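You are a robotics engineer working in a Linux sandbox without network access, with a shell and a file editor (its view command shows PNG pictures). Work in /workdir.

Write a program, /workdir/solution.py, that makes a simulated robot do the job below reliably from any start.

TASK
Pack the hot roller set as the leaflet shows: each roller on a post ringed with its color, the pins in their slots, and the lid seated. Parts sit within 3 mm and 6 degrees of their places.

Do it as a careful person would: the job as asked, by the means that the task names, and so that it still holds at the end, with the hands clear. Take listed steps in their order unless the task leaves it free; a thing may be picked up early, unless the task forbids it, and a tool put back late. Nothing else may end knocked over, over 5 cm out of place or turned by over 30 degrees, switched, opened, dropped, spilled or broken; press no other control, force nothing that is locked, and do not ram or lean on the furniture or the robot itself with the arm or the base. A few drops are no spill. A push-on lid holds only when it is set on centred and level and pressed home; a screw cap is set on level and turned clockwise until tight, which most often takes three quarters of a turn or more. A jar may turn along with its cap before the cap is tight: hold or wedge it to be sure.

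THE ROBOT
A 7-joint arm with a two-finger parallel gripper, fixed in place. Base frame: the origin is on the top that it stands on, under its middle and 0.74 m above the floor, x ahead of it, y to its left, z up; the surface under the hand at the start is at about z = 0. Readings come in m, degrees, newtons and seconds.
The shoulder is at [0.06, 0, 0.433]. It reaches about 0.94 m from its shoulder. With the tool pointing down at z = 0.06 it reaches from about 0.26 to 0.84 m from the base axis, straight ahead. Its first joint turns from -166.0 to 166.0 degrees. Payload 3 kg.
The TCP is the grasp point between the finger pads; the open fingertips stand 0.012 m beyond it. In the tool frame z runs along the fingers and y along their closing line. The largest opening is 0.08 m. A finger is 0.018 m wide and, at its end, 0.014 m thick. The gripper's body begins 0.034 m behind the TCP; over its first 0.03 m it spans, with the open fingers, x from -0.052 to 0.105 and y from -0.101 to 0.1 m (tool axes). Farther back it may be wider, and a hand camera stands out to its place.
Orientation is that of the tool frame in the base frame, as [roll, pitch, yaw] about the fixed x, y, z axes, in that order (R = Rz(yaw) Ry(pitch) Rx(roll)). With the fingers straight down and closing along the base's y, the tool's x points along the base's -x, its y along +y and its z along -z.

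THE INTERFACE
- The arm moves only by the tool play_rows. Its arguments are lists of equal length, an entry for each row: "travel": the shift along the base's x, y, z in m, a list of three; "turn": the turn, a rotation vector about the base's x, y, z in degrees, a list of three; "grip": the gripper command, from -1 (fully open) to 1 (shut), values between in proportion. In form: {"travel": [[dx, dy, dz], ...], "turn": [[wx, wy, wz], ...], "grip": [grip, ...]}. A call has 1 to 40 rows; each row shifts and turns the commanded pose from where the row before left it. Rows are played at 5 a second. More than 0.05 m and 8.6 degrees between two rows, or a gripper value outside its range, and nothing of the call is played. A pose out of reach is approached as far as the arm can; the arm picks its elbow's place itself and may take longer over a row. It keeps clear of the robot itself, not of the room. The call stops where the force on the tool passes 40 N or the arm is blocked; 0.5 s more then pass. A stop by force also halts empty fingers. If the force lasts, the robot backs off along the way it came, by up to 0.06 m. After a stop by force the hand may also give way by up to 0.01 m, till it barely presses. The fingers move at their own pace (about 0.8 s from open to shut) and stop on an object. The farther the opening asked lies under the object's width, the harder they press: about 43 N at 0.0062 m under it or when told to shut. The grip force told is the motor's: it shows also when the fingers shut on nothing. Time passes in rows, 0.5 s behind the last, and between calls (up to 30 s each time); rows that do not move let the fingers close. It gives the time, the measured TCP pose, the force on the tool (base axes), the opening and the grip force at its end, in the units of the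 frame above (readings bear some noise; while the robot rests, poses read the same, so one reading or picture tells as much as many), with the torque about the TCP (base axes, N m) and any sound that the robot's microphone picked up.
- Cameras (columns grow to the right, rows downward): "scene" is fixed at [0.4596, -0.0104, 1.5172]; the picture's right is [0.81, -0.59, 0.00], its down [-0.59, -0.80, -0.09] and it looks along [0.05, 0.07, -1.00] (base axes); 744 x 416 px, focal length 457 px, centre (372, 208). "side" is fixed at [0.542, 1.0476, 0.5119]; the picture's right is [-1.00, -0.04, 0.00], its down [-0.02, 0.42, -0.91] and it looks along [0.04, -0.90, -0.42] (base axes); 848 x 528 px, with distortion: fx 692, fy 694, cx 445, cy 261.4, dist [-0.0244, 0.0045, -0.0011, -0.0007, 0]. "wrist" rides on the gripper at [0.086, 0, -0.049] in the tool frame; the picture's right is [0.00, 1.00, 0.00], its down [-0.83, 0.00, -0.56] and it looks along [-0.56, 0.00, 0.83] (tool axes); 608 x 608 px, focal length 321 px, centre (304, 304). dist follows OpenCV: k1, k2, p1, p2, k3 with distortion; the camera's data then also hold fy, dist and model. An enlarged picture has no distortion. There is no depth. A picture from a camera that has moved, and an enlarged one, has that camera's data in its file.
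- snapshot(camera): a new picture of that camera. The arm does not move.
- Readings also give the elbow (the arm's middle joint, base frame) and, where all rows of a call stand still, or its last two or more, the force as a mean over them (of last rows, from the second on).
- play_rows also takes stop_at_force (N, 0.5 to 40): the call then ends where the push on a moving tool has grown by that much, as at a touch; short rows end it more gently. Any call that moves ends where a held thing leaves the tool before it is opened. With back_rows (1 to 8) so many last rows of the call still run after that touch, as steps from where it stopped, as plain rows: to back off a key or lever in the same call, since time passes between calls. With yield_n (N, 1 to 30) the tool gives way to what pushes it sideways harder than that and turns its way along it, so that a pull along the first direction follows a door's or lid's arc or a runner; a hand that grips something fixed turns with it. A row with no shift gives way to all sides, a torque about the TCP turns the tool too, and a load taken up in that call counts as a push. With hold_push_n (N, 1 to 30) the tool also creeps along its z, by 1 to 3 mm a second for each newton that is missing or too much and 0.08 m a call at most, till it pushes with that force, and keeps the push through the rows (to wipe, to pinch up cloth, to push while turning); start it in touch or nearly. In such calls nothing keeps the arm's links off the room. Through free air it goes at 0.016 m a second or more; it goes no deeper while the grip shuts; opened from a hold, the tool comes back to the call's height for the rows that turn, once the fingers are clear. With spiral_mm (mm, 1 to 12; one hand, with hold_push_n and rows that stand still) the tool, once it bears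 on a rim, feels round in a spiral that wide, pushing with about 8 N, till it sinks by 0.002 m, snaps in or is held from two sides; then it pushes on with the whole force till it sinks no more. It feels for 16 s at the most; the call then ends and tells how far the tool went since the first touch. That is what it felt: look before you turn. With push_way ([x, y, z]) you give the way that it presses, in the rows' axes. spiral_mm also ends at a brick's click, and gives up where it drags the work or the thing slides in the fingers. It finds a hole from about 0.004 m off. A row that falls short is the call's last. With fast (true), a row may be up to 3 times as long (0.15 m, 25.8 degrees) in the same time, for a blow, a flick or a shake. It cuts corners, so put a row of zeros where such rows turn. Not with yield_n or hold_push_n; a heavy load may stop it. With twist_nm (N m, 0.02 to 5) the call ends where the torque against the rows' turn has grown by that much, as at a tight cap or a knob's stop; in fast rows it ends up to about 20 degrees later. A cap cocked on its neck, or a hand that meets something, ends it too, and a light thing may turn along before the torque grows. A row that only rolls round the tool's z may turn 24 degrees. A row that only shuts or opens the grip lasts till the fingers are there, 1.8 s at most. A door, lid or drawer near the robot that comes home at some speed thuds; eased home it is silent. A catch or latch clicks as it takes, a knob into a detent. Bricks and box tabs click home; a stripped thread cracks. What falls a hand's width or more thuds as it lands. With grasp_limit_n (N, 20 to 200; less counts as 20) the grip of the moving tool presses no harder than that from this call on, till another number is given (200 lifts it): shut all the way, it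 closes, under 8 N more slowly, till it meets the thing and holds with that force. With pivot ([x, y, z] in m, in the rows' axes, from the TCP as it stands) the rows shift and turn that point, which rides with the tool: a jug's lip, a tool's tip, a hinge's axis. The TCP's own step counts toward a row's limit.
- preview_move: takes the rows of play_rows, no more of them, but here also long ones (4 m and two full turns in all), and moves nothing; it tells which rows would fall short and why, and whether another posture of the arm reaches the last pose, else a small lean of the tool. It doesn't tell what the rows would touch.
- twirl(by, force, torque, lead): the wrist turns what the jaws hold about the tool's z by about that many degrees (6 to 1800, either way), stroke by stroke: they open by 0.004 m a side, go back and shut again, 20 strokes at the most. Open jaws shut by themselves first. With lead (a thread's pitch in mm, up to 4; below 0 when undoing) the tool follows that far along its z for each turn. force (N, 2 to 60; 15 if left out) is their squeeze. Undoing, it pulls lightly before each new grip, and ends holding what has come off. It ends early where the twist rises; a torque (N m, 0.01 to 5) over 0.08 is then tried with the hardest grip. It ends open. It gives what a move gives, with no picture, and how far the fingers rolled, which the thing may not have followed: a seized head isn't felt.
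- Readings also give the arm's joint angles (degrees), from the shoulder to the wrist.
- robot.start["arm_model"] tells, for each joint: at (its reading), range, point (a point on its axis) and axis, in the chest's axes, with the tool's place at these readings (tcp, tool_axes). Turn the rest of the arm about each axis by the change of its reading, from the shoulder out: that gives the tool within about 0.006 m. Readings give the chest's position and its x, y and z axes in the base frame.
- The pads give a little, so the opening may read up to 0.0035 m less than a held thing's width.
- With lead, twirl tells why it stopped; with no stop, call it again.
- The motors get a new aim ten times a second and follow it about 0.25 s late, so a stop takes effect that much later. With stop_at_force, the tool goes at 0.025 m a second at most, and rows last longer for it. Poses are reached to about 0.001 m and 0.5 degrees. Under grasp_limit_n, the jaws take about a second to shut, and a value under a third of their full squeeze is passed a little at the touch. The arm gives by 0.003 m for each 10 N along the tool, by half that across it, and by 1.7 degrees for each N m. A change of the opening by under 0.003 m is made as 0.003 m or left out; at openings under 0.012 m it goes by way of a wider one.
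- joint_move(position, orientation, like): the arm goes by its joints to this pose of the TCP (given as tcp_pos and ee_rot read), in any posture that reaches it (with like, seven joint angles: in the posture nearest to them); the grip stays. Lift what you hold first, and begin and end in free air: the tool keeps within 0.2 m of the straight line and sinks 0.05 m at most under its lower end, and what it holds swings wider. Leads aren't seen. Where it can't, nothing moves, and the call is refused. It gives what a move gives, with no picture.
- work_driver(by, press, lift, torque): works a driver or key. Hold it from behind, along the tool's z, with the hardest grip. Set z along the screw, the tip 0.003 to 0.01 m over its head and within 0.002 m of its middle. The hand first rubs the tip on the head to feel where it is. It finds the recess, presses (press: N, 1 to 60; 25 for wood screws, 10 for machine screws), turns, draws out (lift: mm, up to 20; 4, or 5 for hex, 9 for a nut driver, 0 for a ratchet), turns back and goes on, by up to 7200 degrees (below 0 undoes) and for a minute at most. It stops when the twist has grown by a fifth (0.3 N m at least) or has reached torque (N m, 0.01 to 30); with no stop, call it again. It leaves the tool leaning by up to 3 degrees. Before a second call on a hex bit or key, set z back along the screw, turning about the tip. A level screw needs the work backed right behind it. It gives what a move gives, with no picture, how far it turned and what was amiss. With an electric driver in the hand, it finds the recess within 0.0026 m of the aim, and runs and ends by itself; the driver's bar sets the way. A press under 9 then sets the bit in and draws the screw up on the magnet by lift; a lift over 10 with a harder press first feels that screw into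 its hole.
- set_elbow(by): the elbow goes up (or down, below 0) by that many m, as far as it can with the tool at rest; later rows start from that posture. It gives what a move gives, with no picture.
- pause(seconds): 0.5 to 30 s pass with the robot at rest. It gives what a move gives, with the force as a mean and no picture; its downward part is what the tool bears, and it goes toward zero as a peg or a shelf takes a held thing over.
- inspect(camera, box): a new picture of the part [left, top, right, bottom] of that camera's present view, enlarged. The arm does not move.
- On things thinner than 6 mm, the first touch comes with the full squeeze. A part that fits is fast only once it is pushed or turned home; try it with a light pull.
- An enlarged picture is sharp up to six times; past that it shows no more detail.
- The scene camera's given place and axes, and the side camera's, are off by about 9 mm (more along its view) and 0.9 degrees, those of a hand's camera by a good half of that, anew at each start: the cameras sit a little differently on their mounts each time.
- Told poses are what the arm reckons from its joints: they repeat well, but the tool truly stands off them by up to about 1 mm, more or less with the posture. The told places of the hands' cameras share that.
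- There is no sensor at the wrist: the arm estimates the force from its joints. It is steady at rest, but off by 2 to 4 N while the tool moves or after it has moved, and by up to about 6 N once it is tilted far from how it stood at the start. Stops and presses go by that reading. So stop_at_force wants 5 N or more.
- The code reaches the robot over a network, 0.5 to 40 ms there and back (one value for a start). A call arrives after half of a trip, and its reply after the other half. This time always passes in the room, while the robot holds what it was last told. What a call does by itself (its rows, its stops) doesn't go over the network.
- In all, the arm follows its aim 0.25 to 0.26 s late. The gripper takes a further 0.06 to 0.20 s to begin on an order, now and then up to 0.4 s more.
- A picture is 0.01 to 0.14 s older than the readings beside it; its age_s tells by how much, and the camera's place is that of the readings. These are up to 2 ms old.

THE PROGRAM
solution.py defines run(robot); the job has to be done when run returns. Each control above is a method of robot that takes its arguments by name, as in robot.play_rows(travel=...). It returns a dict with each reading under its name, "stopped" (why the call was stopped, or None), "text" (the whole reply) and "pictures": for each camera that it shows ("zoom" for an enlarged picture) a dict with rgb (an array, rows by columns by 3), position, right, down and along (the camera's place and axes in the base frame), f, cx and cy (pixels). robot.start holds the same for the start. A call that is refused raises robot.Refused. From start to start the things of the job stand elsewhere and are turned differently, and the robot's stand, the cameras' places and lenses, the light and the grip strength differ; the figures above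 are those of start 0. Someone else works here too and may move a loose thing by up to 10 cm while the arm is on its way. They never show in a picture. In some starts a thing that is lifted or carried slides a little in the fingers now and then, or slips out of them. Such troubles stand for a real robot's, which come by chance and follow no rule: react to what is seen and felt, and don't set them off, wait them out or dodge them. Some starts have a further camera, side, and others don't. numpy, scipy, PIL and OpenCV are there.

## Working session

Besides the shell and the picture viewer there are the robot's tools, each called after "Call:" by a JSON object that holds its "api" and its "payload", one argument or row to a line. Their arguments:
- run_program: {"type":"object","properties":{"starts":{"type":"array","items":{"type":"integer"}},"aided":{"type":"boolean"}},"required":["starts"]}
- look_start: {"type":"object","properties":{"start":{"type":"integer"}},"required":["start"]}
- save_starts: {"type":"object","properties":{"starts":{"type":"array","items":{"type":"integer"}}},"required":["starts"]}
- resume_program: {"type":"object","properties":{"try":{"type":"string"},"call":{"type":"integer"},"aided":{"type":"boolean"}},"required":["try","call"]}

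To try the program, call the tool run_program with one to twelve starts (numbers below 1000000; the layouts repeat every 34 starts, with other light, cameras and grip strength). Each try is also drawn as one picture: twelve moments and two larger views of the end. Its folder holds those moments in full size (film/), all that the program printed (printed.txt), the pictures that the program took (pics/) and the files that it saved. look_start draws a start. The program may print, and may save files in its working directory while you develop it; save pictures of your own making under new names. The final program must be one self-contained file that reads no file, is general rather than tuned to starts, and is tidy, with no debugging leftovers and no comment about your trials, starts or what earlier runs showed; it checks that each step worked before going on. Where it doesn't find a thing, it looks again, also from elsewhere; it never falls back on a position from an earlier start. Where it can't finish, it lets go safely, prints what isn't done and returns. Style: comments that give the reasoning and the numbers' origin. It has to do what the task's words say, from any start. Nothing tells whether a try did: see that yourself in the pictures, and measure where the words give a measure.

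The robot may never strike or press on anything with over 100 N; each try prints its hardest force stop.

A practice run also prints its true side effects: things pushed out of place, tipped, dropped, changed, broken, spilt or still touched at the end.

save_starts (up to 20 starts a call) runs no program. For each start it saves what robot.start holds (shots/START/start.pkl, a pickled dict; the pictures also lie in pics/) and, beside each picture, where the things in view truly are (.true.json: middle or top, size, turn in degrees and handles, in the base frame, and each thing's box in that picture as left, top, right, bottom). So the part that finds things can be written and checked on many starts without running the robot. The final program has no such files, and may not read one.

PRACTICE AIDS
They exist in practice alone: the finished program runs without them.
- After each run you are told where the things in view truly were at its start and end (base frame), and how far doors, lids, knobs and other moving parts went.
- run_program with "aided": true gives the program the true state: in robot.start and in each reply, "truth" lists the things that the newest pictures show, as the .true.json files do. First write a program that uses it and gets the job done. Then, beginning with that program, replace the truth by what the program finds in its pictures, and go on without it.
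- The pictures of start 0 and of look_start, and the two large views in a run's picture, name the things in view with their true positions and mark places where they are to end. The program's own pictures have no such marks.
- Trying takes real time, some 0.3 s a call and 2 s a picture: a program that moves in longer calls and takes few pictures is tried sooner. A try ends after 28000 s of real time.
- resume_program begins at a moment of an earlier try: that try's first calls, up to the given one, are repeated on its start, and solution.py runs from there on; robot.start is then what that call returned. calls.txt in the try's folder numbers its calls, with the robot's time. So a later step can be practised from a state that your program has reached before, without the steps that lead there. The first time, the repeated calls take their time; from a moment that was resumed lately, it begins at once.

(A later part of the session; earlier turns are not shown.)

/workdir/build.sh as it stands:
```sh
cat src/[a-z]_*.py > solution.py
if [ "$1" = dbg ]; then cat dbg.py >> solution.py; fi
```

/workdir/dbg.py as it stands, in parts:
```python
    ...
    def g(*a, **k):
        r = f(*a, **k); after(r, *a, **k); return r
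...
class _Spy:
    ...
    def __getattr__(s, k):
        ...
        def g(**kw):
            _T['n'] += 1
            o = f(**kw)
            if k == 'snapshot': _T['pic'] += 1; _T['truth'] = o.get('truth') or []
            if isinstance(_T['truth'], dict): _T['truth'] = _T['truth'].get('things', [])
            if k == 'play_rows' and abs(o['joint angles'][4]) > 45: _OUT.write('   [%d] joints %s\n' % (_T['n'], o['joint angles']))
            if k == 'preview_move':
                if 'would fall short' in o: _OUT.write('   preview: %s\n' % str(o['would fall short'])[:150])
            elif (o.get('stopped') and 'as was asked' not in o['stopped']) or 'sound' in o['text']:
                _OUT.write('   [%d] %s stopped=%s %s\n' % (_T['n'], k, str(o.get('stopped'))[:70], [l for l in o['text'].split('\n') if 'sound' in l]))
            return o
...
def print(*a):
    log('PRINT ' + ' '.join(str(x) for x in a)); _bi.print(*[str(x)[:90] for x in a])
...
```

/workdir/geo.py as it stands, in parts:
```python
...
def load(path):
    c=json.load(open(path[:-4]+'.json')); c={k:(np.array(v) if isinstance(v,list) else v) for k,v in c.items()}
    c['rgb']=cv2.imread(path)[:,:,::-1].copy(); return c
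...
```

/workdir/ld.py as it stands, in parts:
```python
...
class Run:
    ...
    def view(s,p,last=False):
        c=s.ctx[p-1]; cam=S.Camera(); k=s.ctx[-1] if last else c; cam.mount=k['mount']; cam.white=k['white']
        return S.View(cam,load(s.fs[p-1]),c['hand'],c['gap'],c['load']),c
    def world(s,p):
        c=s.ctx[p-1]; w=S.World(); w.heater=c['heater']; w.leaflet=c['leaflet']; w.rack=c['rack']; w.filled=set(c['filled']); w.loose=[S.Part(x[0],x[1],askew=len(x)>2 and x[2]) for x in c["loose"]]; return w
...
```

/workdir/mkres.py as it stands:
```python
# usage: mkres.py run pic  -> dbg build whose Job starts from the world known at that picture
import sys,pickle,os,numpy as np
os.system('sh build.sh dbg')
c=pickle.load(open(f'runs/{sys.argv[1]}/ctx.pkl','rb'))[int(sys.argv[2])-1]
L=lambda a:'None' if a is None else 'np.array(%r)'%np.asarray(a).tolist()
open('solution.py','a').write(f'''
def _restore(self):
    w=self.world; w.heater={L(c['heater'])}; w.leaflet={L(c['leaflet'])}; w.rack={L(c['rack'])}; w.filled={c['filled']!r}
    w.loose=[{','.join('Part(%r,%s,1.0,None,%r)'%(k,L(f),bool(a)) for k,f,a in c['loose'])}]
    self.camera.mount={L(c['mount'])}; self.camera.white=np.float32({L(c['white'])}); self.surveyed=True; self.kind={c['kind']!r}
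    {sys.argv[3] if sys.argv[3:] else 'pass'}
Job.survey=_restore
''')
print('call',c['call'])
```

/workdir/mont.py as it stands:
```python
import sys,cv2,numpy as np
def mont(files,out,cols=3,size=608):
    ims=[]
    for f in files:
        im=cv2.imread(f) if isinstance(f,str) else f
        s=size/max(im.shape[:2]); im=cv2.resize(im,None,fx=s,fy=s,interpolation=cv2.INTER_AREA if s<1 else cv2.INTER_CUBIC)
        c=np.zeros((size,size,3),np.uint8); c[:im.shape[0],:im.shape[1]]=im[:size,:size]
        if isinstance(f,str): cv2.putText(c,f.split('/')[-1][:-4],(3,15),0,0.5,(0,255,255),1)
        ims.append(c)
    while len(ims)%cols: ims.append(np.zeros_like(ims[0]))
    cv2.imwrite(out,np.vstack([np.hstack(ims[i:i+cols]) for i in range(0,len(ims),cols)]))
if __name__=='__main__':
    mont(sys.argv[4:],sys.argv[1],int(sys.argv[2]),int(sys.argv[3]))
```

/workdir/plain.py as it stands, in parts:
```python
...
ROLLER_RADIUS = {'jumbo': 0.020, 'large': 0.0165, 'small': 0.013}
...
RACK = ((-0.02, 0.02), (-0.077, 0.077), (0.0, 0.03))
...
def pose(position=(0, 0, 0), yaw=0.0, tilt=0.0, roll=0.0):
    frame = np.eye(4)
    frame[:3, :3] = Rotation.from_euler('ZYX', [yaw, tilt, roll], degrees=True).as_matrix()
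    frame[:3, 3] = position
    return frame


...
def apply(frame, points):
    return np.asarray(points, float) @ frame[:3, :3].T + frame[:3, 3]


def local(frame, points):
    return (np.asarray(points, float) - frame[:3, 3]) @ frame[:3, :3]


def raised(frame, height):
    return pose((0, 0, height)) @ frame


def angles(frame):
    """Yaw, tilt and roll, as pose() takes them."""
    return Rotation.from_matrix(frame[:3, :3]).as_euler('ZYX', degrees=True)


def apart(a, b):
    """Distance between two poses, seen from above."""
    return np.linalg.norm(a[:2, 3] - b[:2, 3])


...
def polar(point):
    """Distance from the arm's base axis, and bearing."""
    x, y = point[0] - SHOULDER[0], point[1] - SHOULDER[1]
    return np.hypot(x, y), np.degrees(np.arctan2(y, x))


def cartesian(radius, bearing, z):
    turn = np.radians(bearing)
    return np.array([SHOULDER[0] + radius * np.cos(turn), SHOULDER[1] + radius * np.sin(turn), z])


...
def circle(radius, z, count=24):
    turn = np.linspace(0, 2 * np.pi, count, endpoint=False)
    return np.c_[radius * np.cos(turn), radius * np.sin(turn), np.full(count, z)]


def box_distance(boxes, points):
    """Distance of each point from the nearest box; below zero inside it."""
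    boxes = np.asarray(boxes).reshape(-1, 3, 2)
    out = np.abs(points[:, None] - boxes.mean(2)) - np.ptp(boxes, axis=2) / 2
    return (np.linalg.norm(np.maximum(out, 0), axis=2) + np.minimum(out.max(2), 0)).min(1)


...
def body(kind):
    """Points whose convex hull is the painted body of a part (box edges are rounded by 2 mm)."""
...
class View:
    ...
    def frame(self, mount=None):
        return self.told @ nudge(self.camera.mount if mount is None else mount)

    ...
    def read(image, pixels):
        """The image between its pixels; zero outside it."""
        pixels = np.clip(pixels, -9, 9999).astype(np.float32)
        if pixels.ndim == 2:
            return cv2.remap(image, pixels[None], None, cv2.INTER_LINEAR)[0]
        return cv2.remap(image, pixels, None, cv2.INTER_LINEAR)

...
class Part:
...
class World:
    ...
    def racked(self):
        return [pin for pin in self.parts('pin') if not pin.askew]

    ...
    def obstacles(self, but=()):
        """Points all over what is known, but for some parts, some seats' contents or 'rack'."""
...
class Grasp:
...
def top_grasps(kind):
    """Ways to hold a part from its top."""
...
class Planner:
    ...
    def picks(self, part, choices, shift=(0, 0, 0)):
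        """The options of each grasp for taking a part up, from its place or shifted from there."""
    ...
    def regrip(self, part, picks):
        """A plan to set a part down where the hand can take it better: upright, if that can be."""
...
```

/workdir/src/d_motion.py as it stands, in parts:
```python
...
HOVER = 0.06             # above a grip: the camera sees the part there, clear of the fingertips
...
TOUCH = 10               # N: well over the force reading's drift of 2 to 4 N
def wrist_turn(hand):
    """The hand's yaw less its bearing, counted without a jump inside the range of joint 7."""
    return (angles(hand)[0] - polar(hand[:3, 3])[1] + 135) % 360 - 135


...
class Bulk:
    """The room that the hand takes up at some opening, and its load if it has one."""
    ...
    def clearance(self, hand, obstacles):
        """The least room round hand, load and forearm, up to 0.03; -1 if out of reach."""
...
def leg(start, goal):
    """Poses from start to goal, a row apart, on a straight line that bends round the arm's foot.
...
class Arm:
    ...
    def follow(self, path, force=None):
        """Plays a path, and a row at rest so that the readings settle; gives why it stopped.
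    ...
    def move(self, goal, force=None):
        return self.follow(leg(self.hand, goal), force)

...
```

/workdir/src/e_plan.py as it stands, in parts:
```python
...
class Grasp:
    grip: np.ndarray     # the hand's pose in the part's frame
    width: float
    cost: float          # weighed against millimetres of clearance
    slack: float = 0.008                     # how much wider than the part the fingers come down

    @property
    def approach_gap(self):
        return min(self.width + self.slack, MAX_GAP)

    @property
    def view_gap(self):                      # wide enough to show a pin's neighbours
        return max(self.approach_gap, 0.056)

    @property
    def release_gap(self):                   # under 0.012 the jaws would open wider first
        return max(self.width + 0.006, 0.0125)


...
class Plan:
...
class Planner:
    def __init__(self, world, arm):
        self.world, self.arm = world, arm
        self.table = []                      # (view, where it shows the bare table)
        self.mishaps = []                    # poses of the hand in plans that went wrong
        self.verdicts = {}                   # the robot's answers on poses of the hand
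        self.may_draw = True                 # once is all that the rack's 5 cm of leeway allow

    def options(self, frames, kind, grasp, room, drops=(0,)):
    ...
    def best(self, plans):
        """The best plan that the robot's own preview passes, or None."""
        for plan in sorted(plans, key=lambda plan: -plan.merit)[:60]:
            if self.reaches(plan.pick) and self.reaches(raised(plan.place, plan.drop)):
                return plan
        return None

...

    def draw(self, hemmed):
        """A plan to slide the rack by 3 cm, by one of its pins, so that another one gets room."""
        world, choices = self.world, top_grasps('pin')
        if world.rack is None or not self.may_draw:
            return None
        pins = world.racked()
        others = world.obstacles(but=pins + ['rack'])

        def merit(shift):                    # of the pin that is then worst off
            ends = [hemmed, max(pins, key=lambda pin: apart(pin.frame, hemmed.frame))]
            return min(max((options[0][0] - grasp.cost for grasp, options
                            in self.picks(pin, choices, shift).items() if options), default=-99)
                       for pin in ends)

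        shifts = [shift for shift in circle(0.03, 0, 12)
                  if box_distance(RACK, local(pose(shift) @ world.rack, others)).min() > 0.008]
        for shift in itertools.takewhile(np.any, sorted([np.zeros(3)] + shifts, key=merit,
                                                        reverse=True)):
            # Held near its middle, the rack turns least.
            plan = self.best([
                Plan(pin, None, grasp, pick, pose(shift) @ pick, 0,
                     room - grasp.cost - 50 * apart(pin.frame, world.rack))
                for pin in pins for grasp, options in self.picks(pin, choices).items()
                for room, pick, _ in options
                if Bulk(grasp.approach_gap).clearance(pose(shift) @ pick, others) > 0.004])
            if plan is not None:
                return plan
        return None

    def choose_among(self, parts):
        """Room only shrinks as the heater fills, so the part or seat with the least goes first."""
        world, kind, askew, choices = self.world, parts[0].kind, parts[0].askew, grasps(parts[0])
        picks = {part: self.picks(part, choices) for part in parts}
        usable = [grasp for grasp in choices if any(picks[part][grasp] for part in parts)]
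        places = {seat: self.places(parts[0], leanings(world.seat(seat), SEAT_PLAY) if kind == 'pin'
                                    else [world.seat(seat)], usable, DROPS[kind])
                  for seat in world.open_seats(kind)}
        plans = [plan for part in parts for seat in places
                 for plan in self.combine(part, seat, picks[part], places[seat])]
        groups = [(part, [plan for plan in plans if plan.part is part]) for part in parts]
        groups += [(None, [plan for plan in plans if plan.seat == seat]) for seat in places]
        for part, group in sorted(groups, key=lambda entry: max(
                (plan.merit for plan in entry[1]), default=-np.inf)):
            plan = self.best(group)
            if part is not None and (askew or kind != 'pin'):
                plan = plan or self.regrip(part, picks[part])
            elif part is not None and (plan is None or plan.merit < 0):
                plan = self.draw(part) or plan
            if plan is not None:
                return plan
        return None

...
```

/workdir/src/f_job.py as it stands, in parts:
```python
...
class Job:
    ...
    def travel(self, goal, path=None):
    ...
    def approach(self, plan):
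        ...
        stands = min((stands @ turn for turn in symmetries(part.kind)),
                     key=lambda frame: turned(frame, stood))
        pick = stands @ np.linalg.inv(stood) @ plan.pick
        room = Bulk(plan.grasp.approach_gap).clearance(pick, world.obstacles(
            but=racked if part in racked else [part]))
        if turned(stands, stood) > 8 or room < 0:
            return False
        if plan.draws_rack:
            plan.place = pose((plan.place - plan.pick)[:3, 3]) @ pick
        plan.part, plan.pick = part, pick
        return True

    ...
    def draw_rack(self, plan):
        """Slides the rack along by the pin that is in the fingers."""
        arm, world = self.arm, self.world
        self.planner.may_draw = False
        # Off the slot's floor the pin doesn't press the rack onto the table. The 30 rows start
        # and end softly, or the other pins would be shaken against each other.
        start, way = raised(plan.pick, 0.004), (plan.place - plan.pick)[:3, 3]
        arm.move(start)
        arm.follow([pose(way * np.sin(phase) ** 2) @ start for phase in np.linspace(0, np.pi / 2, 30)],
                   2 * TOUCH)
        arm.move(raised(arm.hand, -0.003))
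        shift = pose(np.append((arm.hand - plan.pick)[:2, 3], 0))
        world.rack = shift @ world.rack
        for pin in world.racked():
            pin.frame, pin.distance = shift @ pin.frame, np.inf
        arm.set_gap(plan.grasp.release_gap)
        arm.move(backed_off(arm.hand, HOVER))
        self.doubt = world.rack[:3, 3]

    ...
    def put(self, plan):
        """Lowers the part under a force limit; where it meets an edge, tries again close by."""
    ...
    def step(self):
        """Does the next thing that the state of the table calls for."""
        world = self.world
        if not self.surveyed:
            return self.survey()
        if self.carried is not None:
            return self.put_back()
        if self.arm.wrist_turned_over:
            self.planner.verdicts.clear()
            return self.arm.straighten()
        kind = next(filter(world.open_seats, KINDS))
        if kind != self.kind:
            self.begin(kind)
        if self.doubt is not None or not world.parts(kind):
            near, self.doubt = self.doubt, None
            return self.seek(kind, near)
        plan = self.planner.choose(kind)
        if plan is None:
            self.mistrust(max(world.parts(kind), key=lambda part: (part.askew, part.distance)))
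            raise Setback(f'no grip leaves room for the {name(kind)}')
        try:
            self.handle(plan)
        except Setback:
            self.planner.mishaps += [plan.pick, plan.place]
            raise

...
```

View /workdir/runs/019_start45/film.png

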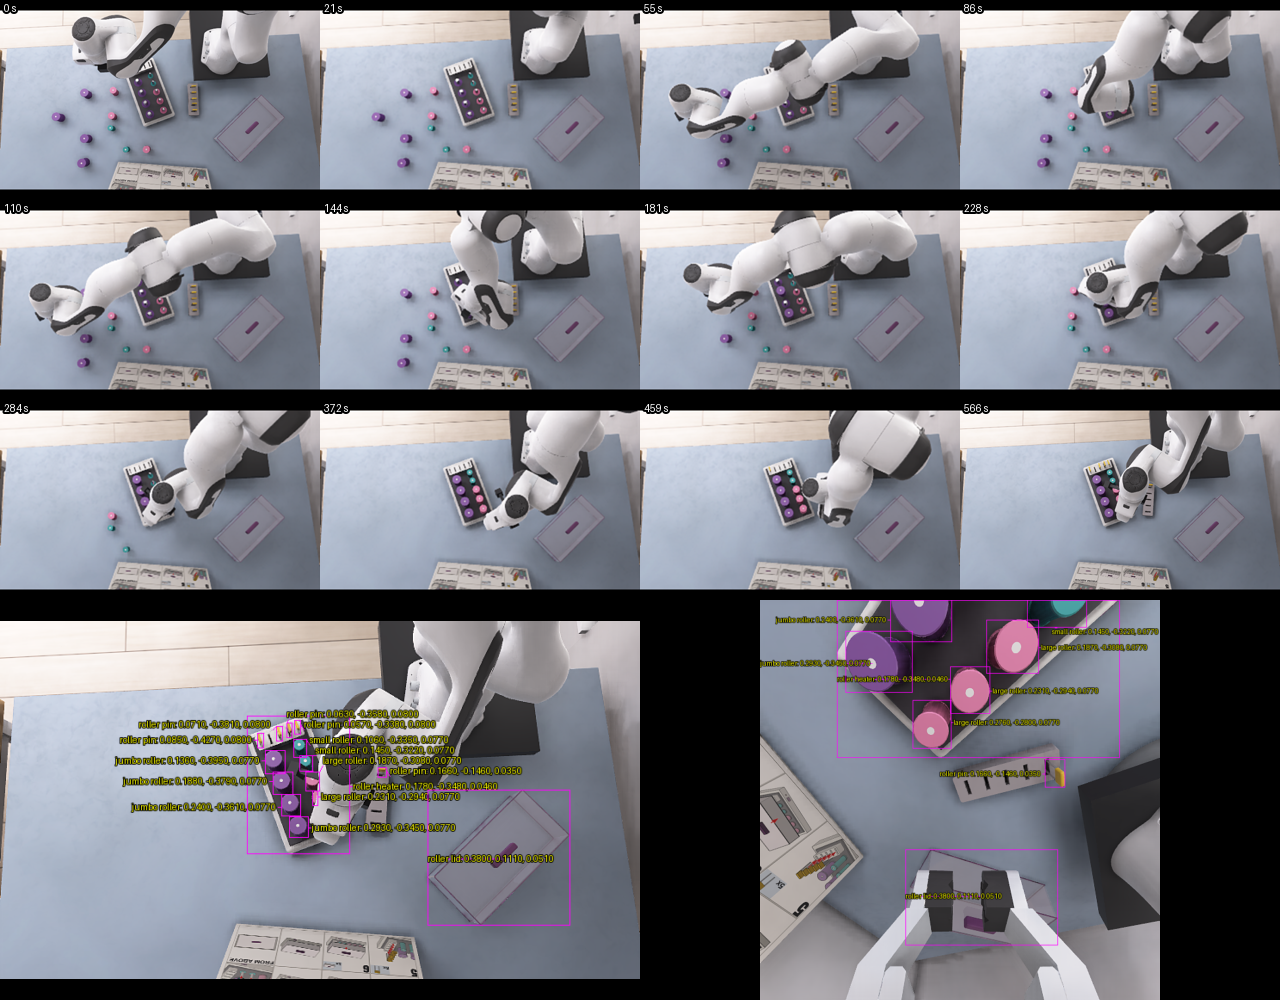

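```bash
cd /workdir && sh build.sh && cat > t17.py <<'E'
from ld import *
import sys
R=Run('013_start45'); w=R.world(48)
class A:
    hand=R.ctx[47]['hand']
    def can_follow(s,p): return True
P=S.Planner(w,A()); ch=S.top_grasps('pin')
pins=sorted(w.racked(),key=lambda p:S.polar(p.frame[:3,3])[0])
print('rack',w.rack[:2,3],S.angles(w.rack)[0]); 
def m(pin,shift=(0,0,0)):
    o=[(opt[0][0]-g.cost,round(S.angles(g.grip)[1]),round(S.wrist_turn(opt[0][1]))) for g,opt in P.picks(pin,ch,shift).items() if opt]
    return max(o,default=(-99,0,0))
for p in pins: print(p.frame[:2,3].round(3),m(p))
print('dx ->')
xs=np.arange(-.02,.051,.01)
print('      ',xs.round(2))
for dy in np.arange(-.05,.021,.01):
    print('%.2f'%dy,' '.join('%5.1f/%3d'%m(pins[0],(dx,dy,0))[:2] for dx in xs))
others=w.obstacles(but=pins+['rack'])
for dy in np.arange(-.05,.021,.01):
    print('%.2f'%dy,' '.join('%5.0f'%(1000*S.box_distance(S.RACK,S.local(S.pose((dx,dy,0))@w.rack,others)).min()) for dx in xs))
w2=R.world(50); print(w2.rack[:2,3],S.angles(w2.rack)[0],[p.frame[:2,3].round(3) for p in w2.racked()])
E
python3 t17.py
```

```text
rack [ 0.22598832 -0.13125221] 89.14644550559107
[ 0.168 -0.13 ] (-99, 0, 0)
[ 0.198 -0.131] (np.float64(-5.829483599013166), 30, -50)
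[ 0.228 -0.132] (np.float64(-2.033246476456733), 20, -56)
[ 0.252 -0.132] (np.float64(2.135986264852008), 10, -62)
[ 0.283 -0.132] (np.float64(4.103864524098791), 0, -65)
dx ->
       [-0.02 -0.01  0.    0.01  0.02  0.03  0.04  0.05]
-0.05   1.5/ 30   1.5/ 30   1.5/ 30   1.4/ 30   1.4/ 30   3.4/ 20   3.4/ 20   3.4/ 20
-0.04   1.5/ 30   1.5/ 30   1.5/ 30   1.4/ 30   1.4/ 30   1.4/ 30   1.4/ 30   3.3/ 20
-0.03   1.5/ 30   1.5/ 30   1.4/ 30   1.4/ 30   1.4/ 30   1.4/ 30   1.3/ 30   1.3/ 30
-0.02 -99.0/  0 -99.0/  0 -10.5/ 40 -10.2/ 40  -1.7/ 30   0.5/ 30   0.5/ 30   0.3/ 30
-0.01 -99.0/  0 -99.0/  0 -99.0/  0 -99.0/  0 -10.5/ 40  -2.5/ 30  -1.9/ 30  -0.8/ 20
0.00 -99.0/  0 -99.0/  0 -99.0/  0 -99.0/  0 -99.0/  0  -7.6/ 30  -6.9/ 30  -6.3/ 30
0.01 -99.0/  0 -99.0/  0 -99.0/  0 -99.0/  0 -99.0/  0 -99.0/  0 -99.0/  0 -11.7/ 30
0.02 -99.0/  0 -99.0/  0 -99.0/  0 -99.0/  0 -99.0/  0 -99.0/  0 -99.0/  0 -99.0/  0
-0.05    26    23    21    22    22    22    22    22
-0.04    36    32    31    32    32    32    32    32
-0.03    40    40    40    40    41    42    42    42
-0.02    40    40    40    40    41    44    49    52
-0.01    40    40    40    40    41    44    49    56
0.00    40    40    40    40    41    44    49    56
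0.01    40    40    40    40    41    44    49    56
0.02    40    40    40    40    41    44    49    56
[ 0.22580759 -0.16114107] 88.70899308952326 [array([ 0.282, -0.162]), array([ 0.253, -0.162]), array([ 0.228, -0.161]), array([ 0.198, -0.161]), array([ 0.168, -0.16 ])]
```

```bash
cd /workdir && cat > ed.py <<'E'
def sub(f,a,b,n=1):
    f='src/'+{'a':'a_geometry','b':'b_vision','c':'c_world','d':'d_motion','e':'e_plan','f':'f_job'}[f]+'.py' if len(f)==1 else f
    s=open(f).read(); assert s.count(a)>=1,(f,a); open(f,'w').write(s.replace(a,b,n))
E
python3 - <<'E'
from ed import sub
sub('a','''def angles(frame):''','''def swivelled(frame, angle):
    """Turned about the vertical through its origin."""
    return pose(frame[:3, 3], angle) @ pose(-frame[:3, 3]) @ frame


def angles(frame):''')
sub('e',"""        self.may_draw = True                 # once is all that the rack's 5 cm of leeway allow
""","""        self.drawn_from = []                 # where the rack stood each time that it was slid
""")
s=open('src/e_plan.py').read()
a=s.index('    def draw(self, hemmed):'); b=s.index('    def choose_among')
s=s[:a]+'''    def draw(self, hemmed):
        """A plan to slide the rack a little, by one of its pins, so that another one gets room."""
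        world, choices = self.world, top_grasps('pin')
        if world.rack is None or len(self.drawn_from) > 2:
            return None
        pins, home = world.racked(), (self.drawn_from + [world.rack])[0]
        others = world.obstacles(but=pins + ['rack'])
        ends = [hemmed, max(pins, key=lambda pin: apart(pin.frame, hemmed.frame))]

        def merit(shift):                    # of the pin that is then worst off
            return min(max((options[0][0] - grasp.cost for grasp, options
                            in self.picks(pin, choices, shift).items() if options), default=-99)
                       for pin in ends) - 100 * np.linalg.norm(shift)

        def drawn(pick, shift):
            # Pulled off its middle, the rack lags by the 7 degrees of play that a pin's legs have
            # in their slot; the hand leads by as much.
            lever = np.cross(world.rack[:3, 3] - pick[:3, 3], shift)[2] / 0.03 ** 2
            return pose(shift) @ swivelled(pick, 7 * np.clip(lever, -1, 1))

        # The rack has to stay well within 5 cm of where it stood.
        shifts = [shift for radius in (0.015, 0.03) for shift in circle(radius, 0, 12)
                  if apart(pose(shift) @ world.rack, home) < 0.041
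                  and box_distance(RACK, local(pose(shift) @ world.rack, others)).min() > 0.008]
        shifts = sorted([np.zeros(3)] + shifts, key=merit, reverse=True)
        for shift in itertools.takewhile(np.any, shifts):
            plan = self.best([
                Plan(pin, None, grasp, pick, drawn(pick, shift), 0,
                     room - grasp.cost - 50 * apart(pin.frame, world.rack))
                for pin in pins for grasp, options in self.picks(pin, choices).items()
                for room, pick, _ in options
                if Bulk(grasp.approach_gap).clearance(drawn(pick, shift), others) > 0.004])
            if plan is not None:
                return plan
        return None

'''+s[b:]
open('src/e_plan.py','w').write(s)
sub('f',"plan.place = pose((plan.place - plan.pick)[:3, 3]) @ pick","plan.place = pick @ np.linalg.inv(plan.pick) @ plan.place")
sub('f',"        self.planner.may_draw = False\n","        self.planner.drawn_from.append(world.rack)\n")
sub('f','''        arm.move(start)
        arm.follow([pose(way * np.sin(phase) ** 2) @ start for phase in np.linspace(0, np.pi / 2, 30)],
                   2 * TOUCH)
''','''        lead = angles(plan.place @ np.linalg.inv(plan.pick))[0]
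        arm.move(start)
        arm.follow([pose(way * share) @ swivelled(start, lead * share)
                    for share in np.sin(np.linspace(0, np.pi / 2, 30)) ** 2], 2 * TOUCH)
''')
sub('d','''    @property
    def wrist_turned_over(self):
        """Joint 5 is near zero as a rule; past a right angle, no row leads outward any more."""
        return abs(self.reading['joint angles'][4]) > 90
''','''    def is_tangled(self):
        """With joint 5 turned past a right angle, it may be that no row leads outward any more."""
        bearing = polar(self.hand[:3, 3])[1]
        return abs(self.reading['joint angles'][4]) > 90 and not self.can_follow(
            leg(self.hand, pose(cartesian(0.6, bearing, 0.3), bearing)))
''')
sub('f',"if self.arm.wrist_turned_over:","if self.arm.is_tangled():")
sub('dbg.py',"abs(o['joint angles'][4]) > 45","abs(o['joint angles'][4]) > 80")
E
python3 mkres.py 013_start45 48 "self.look()"
```

```text
call 301
```

Call:
{"api": "resume_program", "payload": {
  "try": "013_start45",
  "call": 301,
  "aided": true
}}

```text
start 45: the program ran to its end; ended at 627 s after 185 calls; force stops 0; side effects: none; picture: runs/020_start45/film.png
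truly, at the start (base frame, m): roller heater middle [0.178, -0.348, 0.046], turned -162.0 degrees; jumbo roller middle [0.285, -0.784, 0.031], turned 73.0 degrees; jumbo roller middle [0.392, -0.65, 0.031], turned -79.0 degrees; jumbo roller middle [0.502, -0.661, 0.031], turned -131.0 degrees; jumbo roller middle [0.176, -0.652, 0.031], turned 176.0 degrees; large roller middle [0.171, -0.514, 0.031], turned 130.0 degrees; large roller middle [0.292, -0.524, 0.031], turned -97.0 degrees; large roller middle [0.454, -0.366, 0.031], turned 127.0 degrees; small roller middle [0.451, -0.46, 0.031], turned -41.0 degrees; small roller middle [0.349, -0.529, 0.031], turned -38.0 degrees; roller pin middle [0.168, -0.13, 0.035], turned -92.0 degrees; roller pin middle [0.198, -0.131, 0.035], turned -92.0 degrees; roller pin middle [0.228, -0.131, 0.035], turned -92.0 degrees; roller pin middle [0.255, -0.132, 0.035], turned -92.0 degrees; roller pin middle [0.285, -0.133, 0.035], turned -92.0 degrees; roller lid middle [0.38, 0.111, 0.051], turned -49.0 degrees
truly, at the end (base frame, m): roller heater middle [0.178, -0.348, 0.046], turned -162.0 degrees; jumbo roller middle [0.293, -0.345, 0.077], turned 79.0 degrees; jumbo roller middle [0.24, -0.361, 0.077], turned -61.0 degrees; jumbo roller middle [0.188, -0.379, 0.077], turned -144.0 degrees; jumbo roller middle [0.136, -0.395, 0.077], turned -151.0 degrees; large roller middle [0.231, -0.294, 0.077], turned 133.0 degrees; large roller middle [0.187, -0.308, 0.077], turned -19.0 degrees; large roller middle [0.276, -0.28, 0.077], turned -154.0 degrees; small roller middle [0.145, -0.322, 0.077], turned -27.0 degrees; small roller middle [0.106, -0.335, 0.077], turned -4.0 degrees; roller pin middle [0.071, -0.384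, 0.08], turned 18.0 degrees; roller pin middle [0.086, -0.429, 0.08], turned 18.0 degrees; roller pin middle [0.078, -0.404, 0.08], turned 18.0 degrees; roller pin middle [0.064, -0.361, 0.08], turned 18.0 degrees; roller pin middle [0.056, -0.335, 0.08], turned 18.0 degrees; roller lid middle [0.179, -0.347, 0.09], turned 18.0 degrees
Setback: the fingers did not get hold of the pin.
Done: all rollers and pins are packed and the lid is seated.
```

```bash
cd /workdir && grep -E "plan|short|joints|approach" runs/020_start45/log.txt | cut -c1-170 | head -50; python3 -c "
import pickle
c=pickle.load(open('runs/020_start45/ctx.pkl','rb'))
for k in c[2:14]:
    print(k['call'],[(t['name'][:10],t['centre'],t['yaw']) for t in k['truth'] if 'holder' in t['name']])
"
```

```text
[3 p1 t372] plan pin m2.4 z0.062 [ 0. 10.] w0.006 s0.0080 pick r0.26 [-61.  10.] place r0.28 [-49.  10.] drop 0.000 seat None
[7 p2 t390] approach True ERR(-2.6 0.8 0.0 yaw-1.1 tilt 3)
   [10] joints [-44.6, 31.1, 21.9, 154.0, 100.2, -2.0, -32.3]
   [11] joints [-47.5, 31.4, 24.8, 155.2, 92.0, -3.3, -24.2]
   [12] joints [-47.5, 31.4, 24.8, 155.2, 92.1, -3.3, -24.3]
   [13] joints [-46.7, 30.9, 24.3, 154.7, 97.0, -3.1, -29.0]
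[22 p3 t411] plan pin m7.4 z0.062 [ 0. 20.] w0.006 s0.0080 pick r0.21 [-54.  20.] place r0.43 [105.  20.] drop 0.014 seat 13
[26 p4 t417] approach True ERR(3.0 0.2 0.0 yaw-0.5 tilt 7)
[43 p6 t439] plan pin m5.7 z0.062 [ 0. 30.] w0.006 s0.0080 pick r0.19 [-43.  30.] place r0.38 [106.  30.] drop 0.014 seat 11
[47 p7 t447] approach False ERR(1.3 -0.4 0.0 yaw-6.3 tilt 7)
[48 p7 t447] plan pin m8.2 z0.062 [ 0. 30.] w0.006 s0.0080 pick r0.19 [-32.  30.] place r0.38 [106.  30.] drop 0.014 seat 11
[52 p8 t451] approach True ERR(1.5 0.3 0.0 yaw-0.1 tilt 7)
[69 p10 t473] plan pin m8.4 z0.062 [ 0. 30.] w0.006 s0.0080 pick r0.23 [-53.  30.] place r0.34 [109.  30.] drop 0.014 seat 9
[73 p11 t480] approach True ERR(1.6 0.9 0.0 yaw0.3 tilt 5)
[76 p11 t486] move short 14.5 guarded 10 F [-3.6, -2.9, 0.5] STOP
[79 p11 t488] move short 14.3 guarded 10 F [-2.1, -1.2, 3.2] STOP
[82 p11 t492] move short 14.7 guarded 10 F [-2.3, -3.0, 2.1] STOP
[86 p11 t496] move short 14.9 guarded 10 F [-1.7, -3.4, 2.4] STOP
[88 p11 t499] move short 2.0 guarded 10 F [-1.3, -1.9, -1.8] 
[93 p12 t502] plan pin m9.2 z0.062 [ 0. 20.] w0.006 s0.0080 pick r0.23 [-49.  20.] place r0.41 [105.  20.] drop 0.014 seat 12
[97 p13 t508] approach True ERR(-3.3 0.4 0.0 yaw-0.9 tilt 6)
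[114 p15 t530] plan pin m10.3 z0.062 [ 0. 20.] w0.006 s0.0080 pick r0.25 [-52.  20.] place r0.36 [108.  20.] drop 0.014 seat 10
[118 p16 t536] approach True ERR(-3.9 1.4 0.0 yaw-1.5 tilt 7)
[134 p18 t558] plan pin m14.4 z0.062 [0. 0.] w0.006 s0.0080 pick r0.28 [-49.   0.] place r0.34 [108.   0.] drop 0.014 seat 9
[138 p19 t564] approach True ERR(-0.4 0.1 0.0 yaw0.9 tilt 2)
[161 p23 t593] plan lid m14.5 z0.098 [0. 0.] w0.016 s0.0080 pick r0.34 [-63.   0.] place r0.37 [89.  0.] drop 0.000 seat 14
[165 p24 t599] approach True ERR(-1.1 0.1 -0.5 yaw-0.3 tilt 0)
[176 p25 t618] move short 3.4 guarded 10 F [-1.5, -1.8, -0.3] STOP
20 []
26 []
36 []
41 []
47 []
52 []
62 []
67 []
73 []
91 []
97 []
107 []
```

```bash
cd /workdir && sh build.sh && cat t16.py && grep -B3 -A22 "tilt 1[0-9]" runs/013_start45/log.txt | head -50 | cut -c1-170
```

```text
import sys,glob,time; import plain as S; sys.modules['solution']=S
from ld import *
def measure(v,kind,held):
    paint=(2*v.paint(kind)-1)*v.clear
    cands=[v.hand@S.pose((0,0,-dz),0,a)@held for a in range(-45,46,5) for dz in (0,.004,.008)]
    g=max(cands,key=lambda f:(v.hull_mask(S.apply(f,S.body(kind)))*paint).sum())
    f,sh=S.fit([v],S.part_shape(kind),g,S.ANYHOW,reaches=(10,6,3,2))
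    return g,f,sh
E=[]
for d in sorted(glob.glob('runs/01[23]_start*')):
    R=Run(d)
    for p,c in enumerate(R.ctx,1):
        if c['held'] is None or c['kind'] not in S.ROLLER_RADIUS: continue
        c['load']=None; v,_=R.view(p); k=c['kind']; nom=v.hand@c['held']
        t=min([t for t in c['truth'] if k in t['name']],key=lambda t:np.linalg.norm(S.middle(k,nom)-t['centre']))
        g,f,sh=measure(v,k,c['held'])
        foot=S.local(nom,f[:3,3]); e=S.local(v.hand,S.middle(k,f))-S.local(v.hand,t['centre']); lean=np.degrees(np.arccos(f[2,2]))
        E.append((*e*1000,lean-t['tilt'],sh,np.hypot(*foot[:2])*1000))
        if np.hypot(*foot[:2])>.003 or t['tilt']>3 or sh<.5: print(d[5:],p,k,'foot',np.round(foot*1000,1),'lean %.1f true %s'%(lean,t['tilt']),'err',np.round(e*1000,1),'share %.2f'%sh)
E=np.array(E); print(len(E),np.round(np.median(E,0),2),np.round(E.std(0),2))
[41 p11 t43] plan jumbo m11.9 z0.050 [  0. -20.] w0.040 s0.0080 pick r0.82 [ 14. -20.] place r0.40 [ 21. -20.] drop 0.000 seat 1
[46 p12 t56] approach True ERR(-0.0 0.5 0.0 tilt 0)
[50 p12 t62] grip gap 0.0380
   true in hand [ 7.2 -0.7 -3.2] tilt 17 gap 0.0377
[55 p13 t70] heater True share 0.94 moved 0.4 ERR(-0.2 0.5 0.0 yaw-0.0 tilt 0)
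[57 p13 t72] move short 51.2 guarded 10 F [-0.6, -2.8, 1.1] STOP
   true in hand [ 6.7 -0.1 -2.6] tilt 17 gap 0.0377
[62 p14 t75] heater True share 0.85 moved 0.1 ERR(-0.2 0.5 0.0 yaw-0.0 tilt 0)
[64 p14 t78] move short 50.9 guarded 10 F [-0.3, -2.1, 1.5] STOP
   true in hand [ 7.8 -0.3 -2.5] tilt 16 gap 0.0377
[69 p15 t80] heater True share 0.95 moved 0.3 ERR(-0.1 0.8 0.0 yaw-0.0 tilt 0)
[71 p15 t83] move short 50.7 guarded 10 F [-0.4, -0.4, 0.5] STOP
   true in hand [ 7.4 -0.3 -2.2] tilt 16 gap 0.0377
[76 p16 t86] heater True share 0.93 moved 0.3 ERR(-0.3 1.1 0.0 yaw-0.0 tilt 0)
[78 p16 t88] move short 50.3 guarded 10 F [-0.5, -2.9, 0.5] STOP
   true in hand [ 7.1  0.3 -1.9] tilt 15 gap 0.0377
[83 p17 t91] heater True share 0.93 moved 0.3 ERR(-0.3 0.8 0.0 yaw-0.0 tilt 0)
[85 p17 t94] move short 50.1 guarded 10 F [-0.8, -2.2, 0.6] STOP
   true in hand [ 6.8 -0.3 -1.7] tilt 15 gap 0.0377
[90 p18 t96] heater True share 0.93 moved 0.2 ERR(-0.3 1.0 0.0 yaw-0.0 tilt 0)
[92 p18 t99] move short 50.0 guarded 10 F [-1.3, -1.2, 0.3] STOP
   true in hand [ 7.4 -0.6 -1.6] tilt 14 gap 0.0377
[97 p19 t101] heater True share 0.94 moved 0.1 ERR(-0.3 0.9 0.0 yaw-0.0 tilt 0)
[99 p19 t104] move short 49.5 guarded 10 F [-0.4, -0.9, 1.6] STOP
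[101 p19 t106] PRINT Setback: the jumbo roller does not go into its place.
[104 p19 t114] move short 2.5 guarded 10 F [-0.9, 0.4, 1.4] STOP
[106 p19 t116] seek jumbo missing 1 near [ 0.284 -0.783  0.033]
[112 p20 t119] plan jumbo m11.9 z0.050 [  0. -20.] w0.040 s0.0080 pick r0.82 [ 29. -20.] place r0.41 [ 14. -20.] drop 0.000 seat 0
[116 p21 t126] approach True ERR(-0.9 -0.2 0.0 tilt 0)
[120 p21 t132] grip gap 0.0390
   true in hand [ 0.9 -0.  -0.5] tilt 0 gap 0.0390
[125 p22 t139] heater True share 0.95 moved 0.3 ERR(-0.4 0.6 0.0 yaw-0.0 tilt 0)
[127 p22 t144] move short 1.2 guarded 10 F [-0.9, 0.1, 2.4] STOP
[131 p23 t147] heater True share 0.94 moved 0.2 ERR(-0.4 0.8 0.0 yaw-0.0 tilt 0)
[133 p23 t147] plan jumbo m13.8 z0.050 [  0. -10.] w0.040 s0.0080 pick r0.80 [ 26. -10.] place r0.40 [ 29. -10.] drop 0.000 seat 2
[137 p24 t154] approach True ERR(-0.5 0.3 0.0 tilt 0)
[141 p24 t160] grip gap 0.0382
   true in hand [ 1.5 -0.1  0.8] tilt 0 gap 0.0382
[146 p25 t167] heater True share 0.95 moved 0.1 ERR(-0.4 0.9 0.0 yaw-0.1 tilt 0)
[151 p26 t174] heater True share 0.96 moved 0.3 ERR(-0.1 0.9 0.0 yaw-0.1 tilt 0)
[153 p26 t174] plan jumbo m15.7 z0.050 [0. 0.] w0.040 s0.0080 pick r0.66 [20.  0.] place r0.40 [52.  0.] drop 0.000 seat 3
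[157 p27 t181] approach True ERR(-0.6 0.8 0.0 tilt 0)
[161 p27 t187] grip gap 0.0390
   true in hand [1.7 0.  0.2] tilt 0 gap 0.0390
```

```bash
cd /workdir && cat > t18.py <<'E'
from ld import *
R=Run('013_start45'); ims=[]
for p in (13,22,25,28):
    v,c=R.view(p); 
    im=draw(v,S.apply(v.hand@c['held'],S.body(c['kind'])),(150,120,458,480),1.5); ims.append(im)
cv2.imwrite('pics/inhand.png',np.hstack(ims))
E
python3 t18.py
```

```text
(no output)
```

View /workdir/pics/inhand.png

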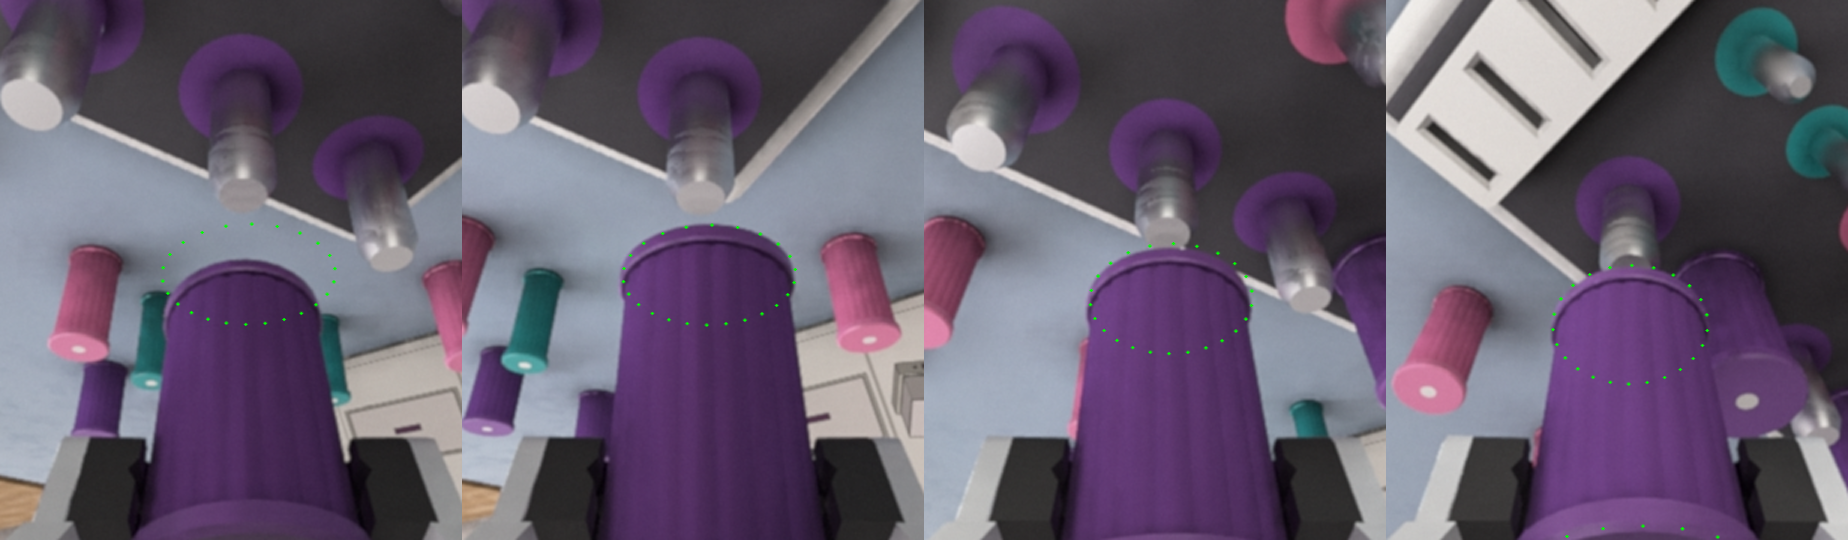

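```bash
cd /workdir && python3 - <<'E'
from ed import sub
sub('e','''    def draw(self, hemmed):''','''    def aside(self, plan):
        """A plan to stand a roller that doesn't go onto its post in the open, or None.

        In a leaning hand it may have swivelled into line with the fingers. Held half-way between
        the two attitudes, it leans too little to fall over, whichever of them it has.
        """
        if plan.seat is None or plan.part.kind not in ROLLER_RADIUS:
            return None
        grip = plan.grasp.grip
        halfway = Grasp(grip @ pose(tilt=-angles(grip)[1] / 2), plan.grasp.width, 0)
        return self.regrip(Part(plan.part.kind, plan.part.frame), {halfway: [(0, plan.pick, 0)]})

    def draw(self, hemmed):''')
sub('e',"frames = [spot @ pose(yaw=angles(part.frame)[0]) for spot in spots if kind != 'pin']","frames = [spot @ pose(yaw=angles(part.frame)[0]) for spot in spots if kind != 'pin']")
sub('f','''        """Sets the carried part down where it came from or, failing that, where the hand is."""
        arm, pick = self.arm, self.carried.pick
        with contextlib.suppress(Setback):
            self.travel(raised(pick, HOVER))
''','''        """Sets the carried part down: aside, where it came from or, failing that, right here."""
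        arm, pick, aside = self.arm, self.carried.pick, self.planner.aside(self.carried)
        if aside is not None:
            self.carried = aside
            with contextlib.suppress(Setback):
                return self.put(aside)
        if self.carried is not None:
            with contextlib.suppress(Setback):
                self.travel(raised(pick, HOVER))
''')
E
python3 - <<'E'
import pickle,numpy as np
c=pickle.load(open('/workdir/runs/013_start45/ctx.pkl','rb'))
print(c[11]['hand'].round(3),c[18]['held'].round(3),c[18]['call'])
E
python3 mkres.py 013_start45 19 "self.planner.table=[]; views=[self.picture()]; self.carried=Plan(Part('jumbo',pose((.285,-.784,0))),1,Grasp(pose((0,0,.05),0,-20),.04,0),pose((.285,-.784,.05),-60,-20),self.arm.hand,0,0); self.arm.grip=1; self.go_over(np.array([.45,-.2,0]),.3); views=[self.picture()]; self.go_over(np.array([.3,-.6,0]),.3); views+=[self.picture()];  self.planner.table=list(zip(views, table_likeness(views, w.heater))); self.put_back(); self.look(); self.seek('jumbo',self.doubt); log(str([p.frame[:3,3] for p in w.parts('jumbo')])); w.filled=set(range(15))"
```

```text
[[ 0.476  0.865 -0.163  0.285]
 [-0.81   0.502  0.301 -0.786]
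 [ 0.342 -0.011  0.94   0.109]
 [ 0.     0.     0.     1.   ]] [[ 0.94   0.     0.342 -0.017]
 [ 0.     1.     0.     0.   ]
 [-0.342  0.     0.94  -0.047]
 [ 0.     0.     0.     1.   ]] 97
call 97
```

Call:
{"api": "resume_program", "payload": {
  "try": "013_start45",
  "call": 97,
  "aided": true
}}

```text
start 45: the program ran to its end; ended at 120 s after 21 calls; force stops 0; side effects: none; picture: runs/021_start45/film.png
truly, at the start (base frame, m): roller heater middle [0.178, -0.348, 0.046], turned -162.0 degrees; jumbo roller middle [0.285, -0.784, 0.031], turned 73.0 degrees; jumbo roller middle [0.392, -0.65, 0.031], turned -79.0 degrees; jumbo roller middle [0.502, -0.661, 0.031], turned -131.0 degrees; jumbo roller middle [0.176, -0.652, 0.031], turned 176.0 degrees; large roller middle [0.171, -0.514, 0.031], turned 130.0 degrees; large roller middle [0.292, -0.524, 0.031], turned -97.0 degrees; large roller middle [0.454, -0.366, 0.031], turned 127.0 degrees; small roller middle [0.451, -0.46, 0.031], turned -41.0 degrees; small roller middle [0.349, -0.529, 0.031], turned -38.0 degrees; roller pin middle [0.168, -0.13, 0.035], turned -92.0 degrees; roller pin middle [0.198, -0.131, 0.035], turned -92.0 degrees; roller pin middle [0.228, -0.131, 0.035], turned -92.0 degrees; roller pin middle [0.255, -0.132, 0.035], turned -92.0 degrees; roller pin middle [0.285, -0.133, 0.035], turned -92.0 degrees; roller lid middle [0.38, 0.111, 0.051], turned -49.0 degrees
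truly, at the end (base frame, m): roller heater middle [0.178, -0.348, 0.046], turned -162.0 degrees; jumbo roller middle [0.262, -0.614, 0.031], turned 90.0 degrees; jumbo roller middle [0.392, -0.65, 0.031], turned -79.0 degrees; jumbo roller middle [0.502, -0.661, 0.031], turned -131.0 degrees; jumbo roller middle [0.176, -0.652, 0.031], turned 176.0 degrees; large roller middle [0.171, -0.514, 0.031], turned 130.0 degrees; large roller middle [0.292, -0.524, 0.031], turned -97.0 degrees; large roller middle [0.454, -0.366, 0.031], turned 127.0 degrees; small roller middle [0.451, -0.46, 0.031], turned -41.0 degrees; small roller middle [0.349, -0.529, 0.031], turned -38.0 degrees; roller pin middle [0.168, -0.13, 0.035], turned -92.0 degrees; roller pin middle [0.198, -0.131, 0.035], turned -92.0 degrees; roller pin middle [0.228, -0.131, 0.035], turned -92.0 degrees; roller pin middle [0.255, -0.132, 0.035], turned -92.0 degrees; roller pin middle [0.285, -0.133, 0.035], turned -92.0 degrees; roller lid middle [0.38, 0.111, 0.051], turned -49.0 degrees
Done: all rollers and pins are packed and the lid is seated.
```

```bash
cd /workdir && sh build.sh dbg && python3 -m pyflakes solution.py 2>/dev/null | head
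```

```text
(no output)
```

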